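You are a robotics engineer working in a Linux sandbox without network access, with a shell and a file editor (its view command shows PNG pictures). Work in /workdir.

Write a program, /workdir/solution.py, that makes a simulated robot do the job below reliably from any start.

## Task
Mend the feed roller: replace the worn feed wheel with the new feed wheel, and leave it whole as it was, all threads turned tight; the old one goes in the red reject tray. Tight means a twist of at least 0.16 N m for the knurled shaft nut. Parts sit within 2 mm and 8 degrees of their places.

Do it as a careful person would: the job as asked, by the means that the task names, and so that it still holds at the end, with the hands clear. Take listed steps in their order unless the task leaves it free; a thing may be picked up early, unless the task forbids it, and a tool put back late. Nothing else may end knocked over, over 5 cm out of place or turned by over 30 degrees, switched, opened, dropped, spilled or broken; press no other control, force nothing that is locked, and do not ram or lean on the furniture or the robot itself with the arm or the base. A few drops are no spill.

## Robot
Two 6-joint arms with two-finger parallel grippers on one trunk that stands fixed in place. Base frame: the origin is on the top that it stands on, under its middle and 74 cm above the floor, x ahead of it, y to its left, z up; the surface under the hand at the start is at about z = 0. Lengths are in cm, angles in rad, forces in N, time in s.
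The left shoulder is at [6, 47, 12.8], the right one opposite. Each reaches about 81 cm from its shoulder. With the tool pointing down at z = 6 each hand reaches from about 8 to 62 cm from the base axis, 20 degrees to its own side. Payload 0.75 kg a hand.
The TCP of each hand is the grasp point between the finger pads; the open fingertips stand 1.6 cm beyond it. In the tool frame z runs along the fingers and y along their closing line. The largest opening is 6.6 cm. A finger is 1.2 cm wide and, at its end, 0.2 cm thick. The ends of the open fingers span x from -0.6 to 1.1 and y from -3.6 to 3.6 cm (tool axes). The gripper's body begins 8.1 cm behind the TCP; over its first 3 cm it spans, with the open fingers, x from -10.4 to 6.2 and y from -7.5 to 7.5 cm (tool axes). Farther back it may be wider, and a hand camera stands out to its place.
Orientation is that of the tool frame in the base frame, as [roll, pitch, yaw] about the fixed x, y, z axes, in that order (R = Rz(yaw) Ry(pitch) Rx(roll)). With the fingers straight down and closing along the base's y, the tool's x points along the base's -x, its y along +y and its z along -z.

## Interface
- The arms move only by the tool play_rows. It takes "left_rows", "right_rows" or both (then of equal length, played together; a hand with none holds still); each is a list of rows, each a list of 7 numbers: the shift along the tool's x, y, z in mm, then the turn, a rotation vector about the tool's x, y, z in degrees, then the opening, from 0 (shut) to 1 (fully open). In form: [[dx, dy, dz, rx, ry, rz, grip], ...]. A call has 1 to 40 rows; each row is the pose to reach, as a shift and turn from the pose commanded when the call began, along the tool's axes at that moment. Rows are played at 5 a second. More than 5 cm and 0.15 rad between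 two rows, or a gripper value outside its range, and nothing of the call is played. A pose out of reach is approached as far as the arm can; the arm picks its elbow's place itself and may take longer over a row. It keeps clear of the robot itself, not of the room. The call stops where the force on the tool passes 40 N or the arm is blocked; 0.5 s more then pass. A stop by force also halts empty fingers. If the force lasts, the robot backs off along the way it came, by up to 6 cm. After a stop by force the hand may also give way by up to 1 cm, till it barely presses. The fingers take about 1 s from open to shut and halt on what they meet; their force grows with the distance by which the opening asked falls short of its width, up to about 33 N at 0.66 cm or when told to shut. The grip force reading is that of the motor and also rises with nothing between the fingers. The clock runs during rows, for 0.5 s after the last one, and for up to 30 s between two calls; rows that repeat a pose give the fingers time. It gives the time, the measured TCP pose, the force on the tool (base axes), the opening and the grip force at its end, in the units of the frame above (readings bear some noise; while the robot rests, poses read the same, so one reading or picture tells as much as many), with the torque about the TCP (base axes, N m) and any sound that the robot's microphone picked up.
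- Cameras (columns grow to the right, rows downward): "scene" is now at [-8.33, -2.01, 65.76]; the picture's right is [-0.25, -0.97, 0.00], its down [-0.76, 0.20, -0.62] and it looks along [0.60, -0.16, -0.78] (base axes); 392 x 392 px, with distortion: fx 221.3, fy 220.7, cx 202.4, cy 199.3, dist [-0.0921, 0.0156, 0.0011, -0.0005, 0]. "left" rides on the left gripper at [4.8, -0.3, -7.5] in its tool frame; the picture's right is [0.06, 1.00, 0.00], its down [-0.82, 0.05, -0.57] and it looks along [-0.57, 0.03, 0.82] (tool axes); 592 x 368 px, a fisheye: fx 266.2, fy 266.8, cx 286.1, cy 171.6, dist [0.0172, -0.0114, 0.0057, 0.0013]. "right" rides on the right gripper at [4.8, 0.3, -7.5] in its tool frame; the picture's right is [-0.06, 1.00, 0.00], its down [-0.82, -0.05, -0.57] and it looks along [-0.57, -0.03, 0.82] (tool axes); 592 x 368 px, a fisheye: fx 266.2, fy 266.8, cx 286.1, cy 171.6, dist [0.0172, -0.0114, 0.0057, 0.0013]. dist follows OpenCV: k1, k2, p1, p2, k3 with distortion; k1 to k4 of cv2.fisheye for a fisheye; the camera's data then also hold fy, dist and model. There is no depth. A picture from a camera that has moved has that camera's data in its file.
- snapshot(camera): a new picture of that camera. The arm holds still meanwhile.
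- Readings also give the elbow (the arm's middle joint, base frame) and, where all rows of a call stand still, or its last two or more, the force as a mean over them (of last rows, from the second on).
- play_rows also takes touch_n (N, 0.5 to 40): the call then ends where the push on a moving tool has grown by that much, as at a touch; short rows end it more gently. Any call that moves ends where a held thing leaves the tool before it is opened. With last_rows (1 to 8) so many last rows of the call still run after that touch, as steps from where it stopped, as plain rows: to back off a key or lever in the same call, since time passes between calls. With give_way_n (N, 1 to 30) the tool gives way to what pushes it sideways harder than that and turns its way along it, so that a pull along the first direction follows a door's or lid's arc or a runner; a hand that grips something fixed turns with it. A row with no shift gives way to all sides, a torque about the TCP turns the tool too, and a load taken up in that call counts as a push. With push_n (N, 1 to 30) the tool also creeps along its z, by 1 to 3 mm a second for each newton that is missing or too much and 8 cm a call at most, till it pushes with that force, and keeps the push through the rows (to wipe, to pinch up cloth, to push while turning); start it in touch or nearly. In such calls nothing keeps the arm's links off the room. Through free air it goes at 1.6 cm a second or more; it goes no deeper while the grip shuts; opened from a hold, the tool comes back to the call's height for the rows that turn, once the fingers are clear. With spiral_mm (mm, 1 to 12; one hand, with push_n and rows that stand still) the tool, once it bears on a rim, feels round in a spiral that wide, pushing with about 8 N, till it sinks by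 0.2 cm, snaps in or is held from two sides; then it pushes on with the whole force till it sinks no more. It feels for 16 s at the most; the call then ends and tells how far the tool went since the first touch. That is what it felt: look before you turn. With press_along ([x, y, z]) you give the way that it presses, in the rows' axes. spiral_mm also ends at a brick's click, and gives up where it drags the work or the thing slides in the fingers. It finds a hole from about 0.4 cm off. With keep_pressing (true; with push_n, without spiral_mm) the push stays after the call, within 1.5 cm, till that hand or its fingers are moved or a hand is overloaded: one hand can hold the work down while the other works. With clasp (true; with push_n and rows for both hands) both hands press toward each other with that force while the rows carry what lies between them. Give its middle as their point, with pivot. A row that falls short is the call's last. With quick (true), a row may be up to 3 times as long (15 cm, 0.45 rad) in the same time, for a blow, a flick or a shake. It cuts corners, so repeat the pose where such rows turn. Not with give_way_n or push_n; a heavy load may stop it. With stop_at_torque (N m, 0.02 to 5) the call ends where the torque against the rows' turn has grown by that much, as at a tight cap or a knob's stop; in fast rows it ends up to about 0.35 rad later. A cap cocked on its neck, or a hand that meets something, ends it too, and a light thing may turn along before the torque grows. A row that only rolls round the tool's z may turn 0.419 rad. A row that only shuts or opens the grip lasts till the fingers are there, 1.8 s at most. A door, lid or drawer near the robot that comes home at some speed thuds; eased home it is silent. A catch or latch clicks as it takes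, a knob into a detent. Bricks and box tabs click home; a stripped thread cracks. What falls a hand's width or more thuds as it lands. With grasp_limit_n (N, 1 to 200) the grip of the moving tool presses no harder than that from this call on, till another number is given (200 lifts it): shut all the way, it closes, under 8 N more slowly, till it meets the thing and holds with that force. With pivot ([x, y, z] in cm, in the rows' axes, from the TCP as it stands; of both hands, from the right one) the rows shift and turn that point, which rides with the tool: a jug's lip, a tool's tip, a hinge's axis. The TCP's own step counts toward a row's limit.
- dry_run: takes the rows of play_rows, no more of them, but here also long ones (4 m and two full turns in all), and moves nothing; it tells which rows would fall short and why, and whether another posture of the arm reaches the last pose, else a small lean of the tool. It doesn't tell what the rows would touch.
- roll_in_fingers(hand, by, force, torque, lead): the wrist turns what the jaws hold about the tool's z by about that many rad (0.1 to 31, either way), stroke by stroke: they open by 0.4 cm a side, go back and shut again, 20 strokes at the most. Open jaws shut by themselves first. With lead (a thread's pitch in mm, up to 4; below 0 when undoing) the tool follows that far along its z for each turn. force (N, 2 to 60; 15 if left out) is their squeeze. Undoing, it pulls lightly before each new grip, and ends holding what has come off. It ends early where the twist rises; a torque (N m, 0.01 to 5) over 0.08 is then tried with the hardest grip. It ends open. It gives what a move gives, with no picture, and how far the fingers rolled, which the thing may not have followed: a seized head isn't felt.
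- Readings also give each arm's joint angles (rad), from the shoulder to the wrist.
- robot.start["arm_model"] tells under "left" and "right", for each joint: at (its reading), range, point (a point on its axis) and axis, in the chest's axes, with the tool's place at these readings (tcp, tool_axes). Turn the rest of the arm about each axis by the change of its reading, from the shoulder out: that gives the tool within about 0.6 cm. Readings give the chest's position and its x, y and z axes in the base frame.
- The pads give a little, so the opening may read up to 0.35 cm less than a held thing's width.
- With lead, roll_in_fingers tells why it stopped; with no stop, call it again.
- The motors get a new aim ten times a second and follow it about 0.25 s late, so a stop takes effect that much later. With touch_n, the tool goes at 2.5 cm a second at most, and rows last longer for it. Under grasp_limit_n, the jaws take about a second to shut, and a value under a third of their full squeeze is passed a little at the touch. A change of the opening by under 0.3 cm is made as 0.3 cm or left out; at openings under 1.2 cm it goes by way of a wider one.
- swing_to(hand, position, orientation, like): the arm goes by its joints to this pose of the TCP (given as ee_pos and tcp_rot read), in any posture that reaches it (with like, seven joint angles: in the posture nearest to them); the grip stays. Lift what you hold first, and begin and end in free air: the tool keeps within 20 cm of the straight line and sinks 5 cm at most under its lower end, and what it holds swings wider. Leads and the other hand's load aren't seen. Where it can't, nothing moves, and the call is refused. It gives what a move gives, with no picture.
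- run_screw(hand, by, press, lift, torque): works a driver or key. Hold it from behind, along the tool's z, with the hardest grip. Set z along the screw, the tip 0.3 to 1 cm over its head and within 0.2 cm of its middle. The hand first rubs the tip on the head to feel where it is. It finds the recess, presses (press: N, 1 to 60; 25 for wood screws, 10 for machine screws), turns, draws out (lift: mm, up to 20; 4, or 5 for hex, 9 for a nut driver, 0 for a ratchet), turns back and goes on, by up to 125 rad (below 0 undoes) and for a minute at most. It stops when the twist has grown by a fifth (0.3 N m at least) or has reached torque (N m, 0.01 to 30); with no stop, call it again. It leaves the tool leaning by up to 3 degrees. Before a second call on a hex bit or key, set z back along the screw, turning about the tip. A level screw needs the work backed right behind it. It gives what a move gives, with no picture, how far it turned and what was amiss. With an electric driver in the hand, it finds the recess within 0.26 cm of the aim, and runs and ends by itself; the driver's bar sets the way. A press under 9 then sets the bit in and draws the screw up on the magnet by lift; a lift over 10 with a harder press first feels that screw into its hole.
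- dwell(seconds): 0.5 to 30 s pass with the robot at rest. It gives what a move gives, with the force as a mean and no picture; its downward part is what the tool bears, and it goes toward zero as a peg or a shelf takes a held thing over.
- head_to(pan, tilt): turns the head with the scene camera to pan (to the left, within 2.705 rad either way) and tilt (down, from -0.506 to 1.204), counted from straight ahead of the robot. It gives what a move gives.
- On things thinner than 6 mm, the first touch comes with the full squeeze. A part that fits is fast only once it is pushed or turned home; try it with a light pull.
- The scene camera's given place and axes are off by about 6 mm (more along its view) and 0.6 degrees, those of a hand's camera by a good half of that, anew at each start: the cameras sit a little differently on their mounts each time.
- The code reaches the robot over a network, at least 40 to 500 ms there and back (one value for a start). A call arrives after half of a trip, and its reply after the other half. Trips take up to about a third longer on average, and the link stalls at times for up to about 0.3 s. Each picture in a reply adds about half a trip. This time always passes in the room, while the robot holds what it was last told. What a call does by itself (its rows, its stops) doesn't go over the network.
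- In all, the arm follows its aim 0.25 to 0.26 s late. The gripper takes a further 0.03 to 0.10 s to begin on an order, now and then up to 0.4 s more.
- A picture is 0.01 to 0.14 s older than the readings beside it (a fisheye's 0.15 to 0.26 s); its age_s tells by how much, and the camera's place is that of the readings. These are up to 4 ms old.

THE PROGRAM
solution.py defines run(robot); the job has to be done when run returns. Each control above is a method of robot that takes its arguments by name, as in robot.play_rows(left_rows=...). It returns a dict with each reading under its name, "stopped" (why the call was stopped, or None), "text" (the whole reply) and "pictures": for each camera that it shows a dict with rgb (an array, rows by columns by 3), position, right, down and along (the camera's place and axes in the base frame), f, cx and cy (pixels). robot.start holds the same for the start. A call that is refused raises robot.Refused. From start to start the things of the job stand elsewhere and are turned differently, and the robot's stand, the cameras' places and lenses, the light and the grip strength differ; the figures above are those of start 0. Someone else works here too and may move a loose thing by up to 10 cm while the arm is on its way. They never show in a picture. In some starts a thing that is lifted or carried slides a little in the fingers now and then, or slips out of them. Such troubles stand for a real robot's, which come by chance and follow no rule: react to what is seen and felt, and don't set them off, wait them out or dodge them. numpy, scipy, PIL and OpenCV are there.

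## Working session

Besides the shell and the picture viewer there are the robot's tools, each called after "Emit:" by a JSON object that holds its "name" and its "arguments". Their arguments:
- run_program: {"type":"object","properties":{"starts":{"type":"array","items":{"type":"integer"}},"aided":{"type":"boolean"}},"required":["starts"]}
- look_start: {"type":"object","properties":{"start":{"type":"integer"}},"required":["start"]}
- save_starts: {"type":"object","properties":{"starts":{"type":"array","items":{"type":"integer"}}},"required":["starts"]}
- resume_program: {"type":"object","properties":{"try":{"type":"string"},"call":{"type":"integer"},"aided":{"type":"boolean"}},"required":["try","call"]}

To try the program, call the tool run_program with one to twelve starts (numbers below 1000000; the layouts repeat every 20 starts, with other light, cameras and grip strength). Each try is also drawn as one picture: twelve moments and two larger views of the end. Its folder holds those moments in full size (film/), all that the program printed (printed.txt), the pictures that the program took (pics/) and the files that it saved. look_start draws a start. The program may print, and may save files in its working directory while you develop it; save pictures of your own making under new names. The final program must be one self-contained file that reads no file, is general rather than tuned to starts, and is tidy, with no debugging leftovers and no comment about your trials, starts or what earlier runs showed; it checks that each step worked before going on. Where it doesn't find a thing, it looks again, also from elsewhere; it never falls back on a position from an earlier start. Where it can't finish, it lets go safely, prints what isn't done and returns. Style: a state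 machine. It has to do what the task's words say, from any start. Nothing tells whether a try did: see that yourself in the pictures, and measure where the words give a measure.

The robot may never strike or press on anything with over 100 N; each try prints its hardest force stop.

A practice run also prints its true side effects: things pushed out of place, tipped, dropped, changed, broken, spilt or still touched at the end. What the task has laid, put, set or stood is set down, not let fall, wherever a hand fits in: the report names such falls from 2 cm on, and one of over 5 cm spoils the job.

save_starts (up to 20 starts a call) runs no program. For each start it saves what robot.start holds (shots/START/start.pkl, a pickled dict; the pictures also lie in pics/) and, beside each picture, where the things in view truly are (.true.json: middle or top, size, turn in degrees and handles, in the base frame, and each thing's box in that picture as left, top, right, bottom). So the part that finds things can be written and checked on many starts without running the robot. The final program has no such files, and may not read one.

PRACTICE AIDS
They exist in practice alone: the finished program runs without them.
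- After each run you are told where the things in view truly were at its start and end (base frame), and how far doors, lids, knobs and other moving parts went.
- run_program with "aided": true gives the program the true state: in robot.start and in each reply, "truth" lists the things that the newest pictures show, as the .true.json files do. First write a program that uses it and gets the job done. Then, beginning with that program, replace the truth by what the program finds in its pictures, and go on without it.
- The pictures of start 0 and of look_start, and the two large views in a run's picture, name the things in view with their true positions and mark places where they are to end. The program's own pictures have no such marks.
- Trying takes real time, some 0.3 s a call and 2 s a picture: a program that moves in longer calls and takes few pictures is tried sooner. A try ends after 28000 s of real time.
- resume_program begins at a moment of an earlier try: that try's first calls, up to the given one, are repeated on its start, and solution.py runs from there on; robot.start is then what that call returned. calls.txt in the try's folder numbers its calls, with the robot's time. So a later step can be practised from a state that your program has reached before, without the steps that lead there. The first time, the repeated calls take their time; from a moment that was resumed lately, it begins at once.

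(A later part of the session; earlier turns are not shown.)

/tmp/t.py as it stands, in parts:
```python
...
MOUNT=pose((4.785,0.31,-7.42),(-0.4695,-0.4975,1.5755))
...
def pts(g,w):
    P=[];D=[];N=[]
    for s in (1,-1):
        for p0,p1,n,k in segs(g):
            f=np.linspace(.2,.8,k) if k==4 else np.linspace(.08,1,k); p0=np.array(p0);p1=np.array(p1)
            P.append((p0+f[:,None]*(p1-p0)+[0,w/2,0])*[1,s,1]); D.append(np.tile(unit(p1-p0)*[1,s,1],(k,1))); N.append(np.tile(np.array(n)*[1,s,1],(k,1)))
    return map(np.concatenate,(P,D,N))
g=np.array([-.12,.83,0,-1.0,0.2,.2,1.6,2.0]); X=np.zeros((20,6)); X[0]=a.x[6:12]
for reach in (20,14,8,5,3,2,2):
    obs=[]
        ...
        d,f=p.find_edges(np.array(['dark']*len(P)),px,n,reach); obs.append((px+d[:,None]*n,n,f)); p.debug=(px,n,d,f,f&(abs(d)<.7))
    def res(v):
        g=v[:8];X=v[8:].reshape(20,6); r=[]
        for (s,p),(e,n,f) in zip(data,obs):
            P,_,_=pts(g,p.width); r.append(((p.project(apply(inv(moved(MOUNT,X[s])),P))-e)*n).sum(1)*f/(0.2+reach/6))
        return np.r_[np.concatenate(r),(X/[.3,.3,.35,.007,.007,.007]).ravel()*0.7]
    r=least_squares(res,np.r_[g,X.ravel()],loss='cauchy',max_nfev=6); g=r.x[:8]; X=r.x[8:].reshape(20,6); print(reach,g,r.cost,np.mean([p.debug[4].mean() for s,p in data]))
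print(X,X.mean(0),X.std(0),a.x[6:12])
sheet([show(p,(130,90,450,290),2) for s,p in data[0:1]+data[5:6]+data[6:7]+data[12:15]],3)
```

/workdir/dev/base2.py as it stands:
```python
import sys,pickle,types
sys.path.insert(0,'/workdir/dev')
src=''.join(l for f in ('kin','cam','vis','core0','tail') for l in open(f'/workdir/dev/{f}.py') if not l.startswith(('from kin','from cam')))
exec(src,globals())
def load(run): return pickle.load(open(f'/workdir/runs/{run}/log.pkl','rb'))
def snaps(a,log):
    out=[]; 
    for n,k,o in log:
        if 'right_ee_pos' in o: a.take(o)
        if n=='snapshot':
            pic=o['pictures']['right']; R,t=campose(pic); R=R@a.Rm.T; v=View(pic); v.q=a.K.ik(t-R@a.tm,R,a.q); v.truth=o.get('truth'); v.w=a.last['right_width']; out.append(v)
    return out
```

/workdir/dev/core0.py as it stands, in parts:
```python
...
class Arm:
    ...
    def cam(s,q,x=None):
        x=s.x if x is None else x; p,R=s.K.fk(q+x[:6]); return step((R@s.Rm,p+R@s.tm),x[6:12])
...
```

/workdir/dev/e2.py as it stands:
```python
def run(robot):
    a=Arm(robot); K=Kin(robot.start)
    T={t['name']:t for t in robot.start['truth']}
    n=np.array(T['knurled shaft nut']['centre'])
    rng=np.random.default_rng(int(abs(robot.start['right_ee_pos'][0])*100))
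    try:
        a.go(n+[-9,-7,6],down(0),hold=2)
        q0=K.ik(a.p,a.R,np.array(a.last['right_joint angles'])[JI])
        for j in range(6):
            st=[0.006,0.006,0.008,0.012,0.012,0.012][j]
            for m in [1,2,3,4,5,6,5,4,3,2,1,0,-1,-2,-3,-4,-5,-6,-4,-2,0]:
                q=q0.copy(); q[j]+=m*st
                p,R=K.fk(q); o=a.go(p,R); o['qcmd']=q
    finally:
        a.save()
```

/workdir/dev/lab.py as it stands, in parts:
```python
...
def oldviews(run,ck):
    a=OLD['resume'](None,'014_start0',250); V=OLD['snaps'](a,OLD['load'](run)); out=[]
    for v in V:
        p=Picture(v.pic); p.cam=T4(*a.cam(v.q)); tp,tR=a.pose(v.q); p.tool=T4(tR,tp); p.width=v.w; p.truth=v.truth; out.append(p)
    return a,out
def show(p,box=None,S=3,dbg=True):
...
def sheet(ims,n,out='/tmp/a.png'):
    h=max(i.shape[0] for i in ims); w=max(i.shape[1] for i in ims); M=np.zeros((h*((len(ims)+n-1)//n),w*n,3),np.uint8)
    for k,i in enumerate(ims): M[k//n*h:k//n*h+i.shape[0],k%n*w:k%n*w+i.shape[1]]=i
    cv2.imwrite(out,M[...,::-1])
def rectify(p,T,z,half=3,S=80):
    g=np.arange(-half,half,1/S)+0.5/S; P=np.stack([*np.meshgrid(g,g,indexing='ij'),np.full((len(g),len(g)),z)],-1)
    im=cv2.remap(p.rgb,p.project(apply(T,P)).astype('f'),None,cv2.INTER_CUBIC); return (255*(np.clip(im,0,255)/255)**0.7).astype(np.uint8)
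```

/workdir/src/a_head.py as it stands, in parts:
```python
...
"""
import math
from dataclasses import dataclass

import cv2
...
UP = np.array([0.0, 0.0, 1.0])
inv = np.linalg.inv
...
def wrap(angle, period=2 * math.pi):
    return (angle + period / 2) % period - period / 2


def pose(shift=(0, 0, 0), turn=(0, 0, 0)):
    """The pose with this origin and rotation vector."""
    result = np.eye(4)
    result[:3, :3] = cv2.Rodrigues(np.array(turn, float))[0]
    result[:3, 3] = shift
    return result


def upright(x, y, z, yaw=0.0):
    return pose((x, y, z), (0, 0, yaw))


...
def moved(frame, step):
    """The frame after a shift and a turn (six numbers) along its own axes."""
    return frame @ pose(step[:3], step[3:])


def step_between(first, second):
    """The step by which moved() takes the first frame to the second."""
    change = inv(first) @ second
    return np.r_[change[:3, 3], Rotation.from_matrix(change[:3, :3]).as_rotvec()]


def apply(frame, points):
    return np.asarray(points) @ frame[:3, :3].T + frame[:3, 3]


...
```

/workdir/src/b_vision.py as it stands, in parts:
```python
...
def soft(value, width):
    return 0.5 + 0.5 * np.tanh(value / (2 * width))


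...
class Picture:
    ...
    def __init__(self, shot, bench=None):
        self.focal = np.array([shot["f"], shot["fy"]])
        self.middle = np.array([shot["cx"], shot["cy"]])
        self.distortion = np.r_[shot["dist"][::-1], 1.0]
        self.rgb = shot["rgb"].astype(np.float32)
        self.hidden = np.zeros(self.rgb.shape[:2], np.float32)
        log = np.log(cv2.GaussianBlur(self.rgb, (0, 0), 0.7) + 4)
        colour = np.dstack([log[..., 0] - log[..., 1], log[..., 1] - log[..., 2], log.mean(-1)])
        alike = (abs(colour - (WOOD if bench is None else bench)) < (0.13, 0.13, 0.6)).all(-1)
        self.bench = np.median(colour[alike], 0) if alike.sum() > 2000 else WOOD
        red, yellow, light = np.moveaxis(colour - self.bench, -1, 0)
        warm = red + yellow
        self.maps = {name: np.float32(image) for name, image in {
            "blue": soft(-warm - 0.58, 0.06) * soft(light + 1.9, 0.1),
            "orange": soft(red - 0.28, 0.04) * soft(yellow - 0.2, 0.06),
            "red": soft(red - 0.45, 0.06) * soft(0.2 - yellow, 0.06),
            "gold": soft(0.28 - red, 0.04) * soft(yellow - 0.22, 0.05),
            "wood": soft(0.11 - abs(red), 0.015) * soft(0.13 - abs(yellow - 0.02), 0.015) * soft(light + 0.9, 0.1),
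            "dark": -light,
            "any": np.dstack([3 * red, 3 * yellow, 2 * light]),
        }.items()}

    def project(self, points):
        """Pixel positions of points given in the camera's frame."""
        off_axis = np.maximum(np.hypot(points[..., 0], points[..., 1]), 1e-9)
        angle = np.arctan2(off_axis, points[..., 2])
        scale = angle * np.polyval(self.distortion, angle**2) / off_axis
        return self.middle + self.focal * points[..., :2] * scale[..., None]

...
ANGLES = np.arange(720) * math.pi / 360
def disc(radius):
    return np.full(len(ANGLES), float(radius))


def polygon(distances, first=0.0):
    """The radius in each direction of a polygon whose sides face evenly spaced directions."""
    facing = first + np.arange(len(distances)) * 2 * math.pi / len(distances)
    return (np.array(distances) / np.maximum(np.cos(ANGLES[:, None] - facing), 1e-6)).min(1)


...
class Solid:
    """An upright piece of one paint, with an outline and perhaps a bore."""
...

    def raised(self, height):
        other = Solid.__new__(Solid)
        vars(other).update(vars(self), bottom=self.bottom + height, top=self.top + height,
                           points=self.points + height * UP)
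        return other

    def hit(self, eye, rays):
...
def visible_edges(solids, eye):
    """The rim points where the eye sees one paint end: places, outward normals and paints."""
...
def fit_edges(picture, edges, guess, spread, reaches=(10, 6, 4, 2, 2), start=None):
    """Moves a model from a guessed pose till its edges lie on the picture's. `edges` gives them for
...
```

View /tmp/a.png

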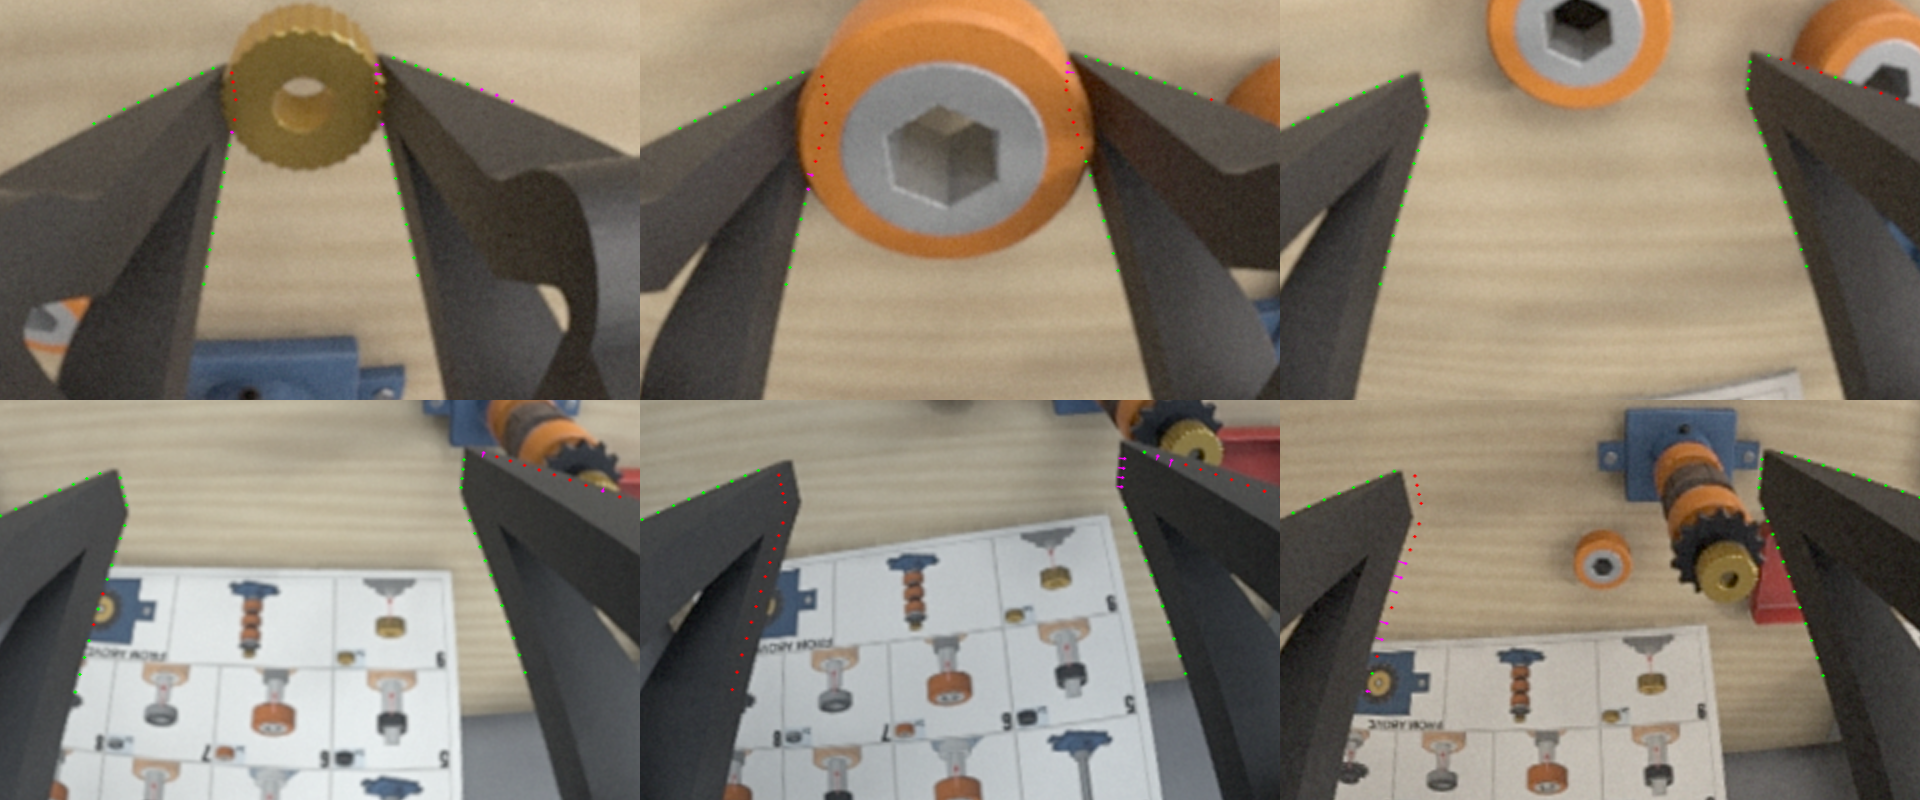

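```bash
cd /workdir; python3 - <<'E'
s=open('/tmp/t.py').read()
i=s.index('    def res(v):'); j=s.index('print(X,X.mean')
s=s[:i]+'''    def raw(v):
        g=v[:8];X=v[8:].reshape(20,6)
        return np.concatenate([((p.project(apply(inv(moved(MOUNT,X[s])),next(pts(g,p.width))))-e)*n).sum(1)*f for (s,p),(e,n,f) in zip(data,obs)])
    v=np.r_[g,X.ravel()]; r0=raw(v); J=np.stack([(raw(v+1e-4*e)-r0)/1e-4 for e in np.eye(len(v))],1); Pr=np.diag(np.r_[np.zeros(8)+.01,np.tile(1/np.array([.3,.3,.35,.007,.007,.007])**2,20)]); dv=np.zeros(len(v))
    for c in reach/np.array([1,2,4,6.])+.25:
        w=1/(1+((r0+J@dv)/c)**2)**2/(0.5+reach/6)**2; dv=np.linalg.solve(J.T@(J*w[:,None])+Pr,-J.T@(w*r0)-Pr@v)
    v=v+dv; g=v[:8]; X=v[8:].reshape(20,6); print(reach,g,np.mean([p.debug[4].mean() for s,p in data]))
'''+s[j:]
s=s.replace('(20,14,8,5,3,2,2)','(24,20,14,8,5,3,2,2)').replace('print(X,X.mean(0)','print(X[[0,5,12]],[round(p.debug[4].mean(),2) for s,p in data],X.mean(0)')
open('/tmp/t.py','w').write(s)
E
python3 /tmp/t.py; grep -h sight runs/004_start{0,5,12}/printed.txt | tail -3; ls runs/004_start5; grep -n "" dev/e2.py | head -20
```

```text
24 [-0.108  0.828 -0.033 -1.469  0.355  0.381  1.436  0.227] 0.09057071960297766
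20 [-0.106  0.984 -0.033 -1.456  0.334  0.029  1.649  0.329] 0.477667493796526
14 [-0.106  0.901 -0.032 -1.527  0.375 -0.042  1.508  0.757] 0.5074441687344914
8 [-0.119  0.852 -0.02  -1.52   0.38   0.121  1.387  1.239] 0.7053349875930522
5 [-0.126  0.814 -0.015 -1.51   0.379  0.289  1.349  1.374] 0.8393300248138958
3 [-0.13   0.818 -0.011 -1.503  0.378  0.27   1.348  1.366] 0.848014888337469
2 [-0.133  0.818 -0.009 -1.497  0.377  0.266  1.349  1.357] 0.846774193548387
2 [-0.133  0.819 -0.009 -1.497  0.376  0.265  1.349  1.355] 0.8461538461538463
[[ 0.122  0.028 -0.443 -0.003  0.     0.002]
 [-0.052 -0.302  0.228  0.001 -0.004 -0.001]
 [-0.296  0.453 -0.544 -0.002 -0.004 -0.002]] [np.float64(0.77), np.float64(0.96), np.float64(1.0), np.float64(0.71), np.float64(0.94), np.float64(0.65), np.float64(0.87), np.float64(0.79), np.float64(0.92), np.float64(0.73), np.float64(0.98), np.float64(0.96), np.float64(0.69), np.float64(0.75), np.float64(0.92), np.float64(0.81), np.float64(0.92), np.float64(0.87), np.float64(0.98), np.float64(0.77), np.float64(0.67), np.float64(0.87), np.float64(0.92), np.float64(0.94), np.float64(0.87), np.float64(0.85), np.float64(0.81), np.float64(0.75), np.float64(0.87), np.float64(0.75), np.float64(0.94)] [ 0.065  0.053 -0.112 -0.    -0.001 -0.001] [0.275 0.189 0.414 0.002 0.002 0.003] [ 0.112 -0.024 -0.389 -0.006  0.006  0.002]
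calls.txt
film
film.png
log.pkl
pics
printed.txt
solution.py
1:def run(robot):
2:    a=Arm(robot); K=Kin(robot.start)
3:    T={t['name']:t for t in robot.start['truth']}
4:    n=np.array(T['knurled shaft nut']['centre'])
5:    rng=np.random.default_rng(int(abs(robot.start['right_ee_pos'][0])*100))
6:    try:
7:        a.go(n+[-9,-7,6],down(0),hold=2)
8:        q0=K.ik(a.p,a.R,np.array(a.last['right_joint angles'])[JI])
9:        for j in range(6):
10:            st=[0.006,0.006,0.008,0.012,0.012,0.012][j]
11:            for m in [1,2,3,4,5,6,5,4,3,2,1,0,-1,-2,-3,-4,-5,-6,-4,-2,0]:
12:                q=q0.copy(); q[j]+=m*st
13:                p,R=K.fk(q); o=a.go(p,R); o['qcmd']=q
14:    finally:
15:        a.save()
```

```bash
cd /workdir; python3 - <<'E'
s=open('src/b_vision.py').read()
s=s.replace('''            "dark": -light,
''','''            "black": soft(-light - 0.75, 0.1) * soft(0.06 - red, 0.03) * soft(-yellow, 0.04),
            "grey": soft(light + 0.85, 0.1) * soft(0.05 - red, 0.03) * soft(-yellow - 0.12, 0.03),
            "brown": soft(-light - 0.4, 0.1) * soft(0.17 - np.hypot(red - 0.15, yellow + 0.05), 0.03),
            "dark": -light,
''')
s=s.replace('''    def raised(self, height):
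        other = Solid.__new__(Solid)
        vars(other).update(vars(self), bottom=self.bottom + height, top=self.top + height,
                           points=self.points + height * UP)
        return other
''','''    def raised(self, height):
        other = copy.copy(self)
        other.bottom, other.top, other.points = self.bottom + height, self.top + height, self.points + height * UP
        return other
''')
open('src/b_vision.py','w').write(s)
s=open('src/a_head.py').read()
s=s.replace('import math\nfrom dataclasses import dataclass\n','import copy\nimport math\nfrom dataclasses import dataclass\nfrom enum import Enum, auto\n')
open('src/a_head.py','w').write(s)
E
cat > /tmp/t.py <<'E'
exec(open('/workdir/dev/lab.py').read())
a,A=oldviews('013_start0',0); _,B=oldviews('014_start0',0)
from scipy.optimize import minimize
def teeth(tip,root,w,e):
    u=np.clip((1-abs(wrap(ANGLES,2*math.pi/16))/(math.pi/16))/(1-w),0,1); return root+(tip-root)*u**e
D=lambda v:np.minimum(disc(v[4]),polygon([9,v[5],9,v[5]]))
mk=lambda v:[Solid(teeth(v[0],v[1],v[2],v[6]*10),-0.8,-0.8+v[3],'dark',D(v),counts=(150,32)),Solid(disc(1.5),-0.8+v[3],0.8,'dark',D(v),counts=(0,32))]
v0=np.array([2.75,2.3,.15,.35,.78,.6,.2]); ps=[A[7],A[6],A[8]]
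G=[inv(p.cam)@p.tool@pose((0.0,0,1.25),(0,math.pi,0)) for p in ps[:2]]+[inv(A[8].cam)@upright(22.3,-19.9,0.8,math.pi)]; m=mk(v0)
def best(p,g,m): return max([fit_edges(p,lambda e:visible_edges(m,e),g@upright(0,0,0,y),[.5,.3,.3,.03,.03,.1],(8,5,3,3,2,2)) for y in [-.15,-.05,.05,.15]],key=lambda f:f.support)
F=[best(p,g,m).pose for p,g in zip(ps,G)]
def cost(v):
    m=mk(np.r_[2.75,v[1:]]); c=0
    for p,g in zip(ps,F):
        fit_edges(p,lambda e:visible_edges(m,e),g,[.5,.3,.5,.03,.03,.1],(2,2,2)); px,n,d,f,cl=p.debug; c+=np.log1p((d[f]/0.4)**2).mean()
    return c
r=minimize(cost,v0,method='Nelder-Mead',options=dict(initial_simplex=np.vstack([v0,v0+0.04*np.eye(len(v0))]),maxfev=250)); m=mk(np.r_[2.75,r.x[1:]]); print(r.x,r.fun,cost(v0))
ims=[]
for p,g in zip(ps,G):
    f=best(p,g,m); f=fit_edges(p,lambda e:visible_edges(m,e),f.pose,[.5,.3,.5,.03,.03,.1],(2,2,2)); print('  ',step_between(g,f.pose),f.support,f.count,(p.cam@f.pose)[:3,3],(p.cam@f.pose)[:2,2])
    if p is not A[6]: ims+= [show(p,(205,35,365,195)),rectify(p,f.pose,.8)]
sheet(ims,4)
E
python3 /tmp/t.py
```

```text
[2.754 2.321 0.145 0.362 0.777 0.603 0.204] 5.9830831614992075 6.134477292629313
   [-0.07   0.157  0.105 -0.003  0.005  0.   ] 0.18666666666666668 28 [ 22.545 -19.863   3.933] [-0.025 -0.017]
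   [-0.269  0.041 -0.13  -0.008 -0.033  0.113] 0.27380952380952384 46 [ 39.446 -15.169  23.401] [-0.045 -0.004]
   [-0.032 -0.121  0.204 -0.     0.005  0.149] 0.16326530612244897 40 [ 22.332 -19.779   1.004] [-0.005 -0.   ]
```

View /tmp/a.png

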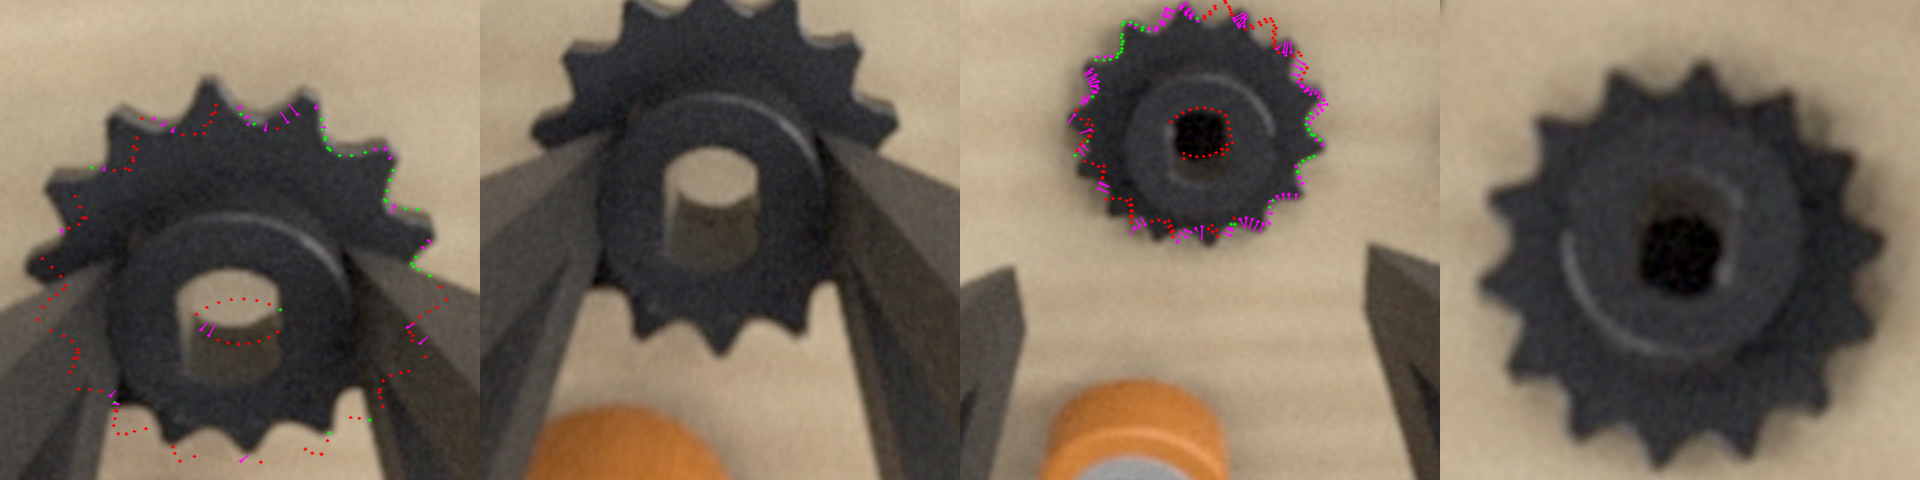

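```bash
cd /workdir; sed -i 's#2\*math.pi/16))/(math.pi/16)#2*math.pi/14))/(math.pi/14)#' /tmp/t.py; python3 /tmp/t.py
```

```text
[2.723 2.318 0.162 0.51  0.834 0.551 0.211] 1.5775545664757327 2.83883068815673
   [-0.273  0.041 -0.146  0.004  0.014  0.032] 0.6382978723404256 90 [ 22.349 -19.973   3.674] [-0.016 -0.025]
   [-0.266  0.04  -0.155  0.009  0.016  0.033] 0.5902777777777778 85 [ 39.449 -15.169  23.377] [ 0.004 -0.019]
   [-0.049 -0.045  0.305 -0.01  -0.003  0.037] 0.7911392405063291 125 [ 22.349 -19.855   1.105] [ 0.003 -0.01 ]
```

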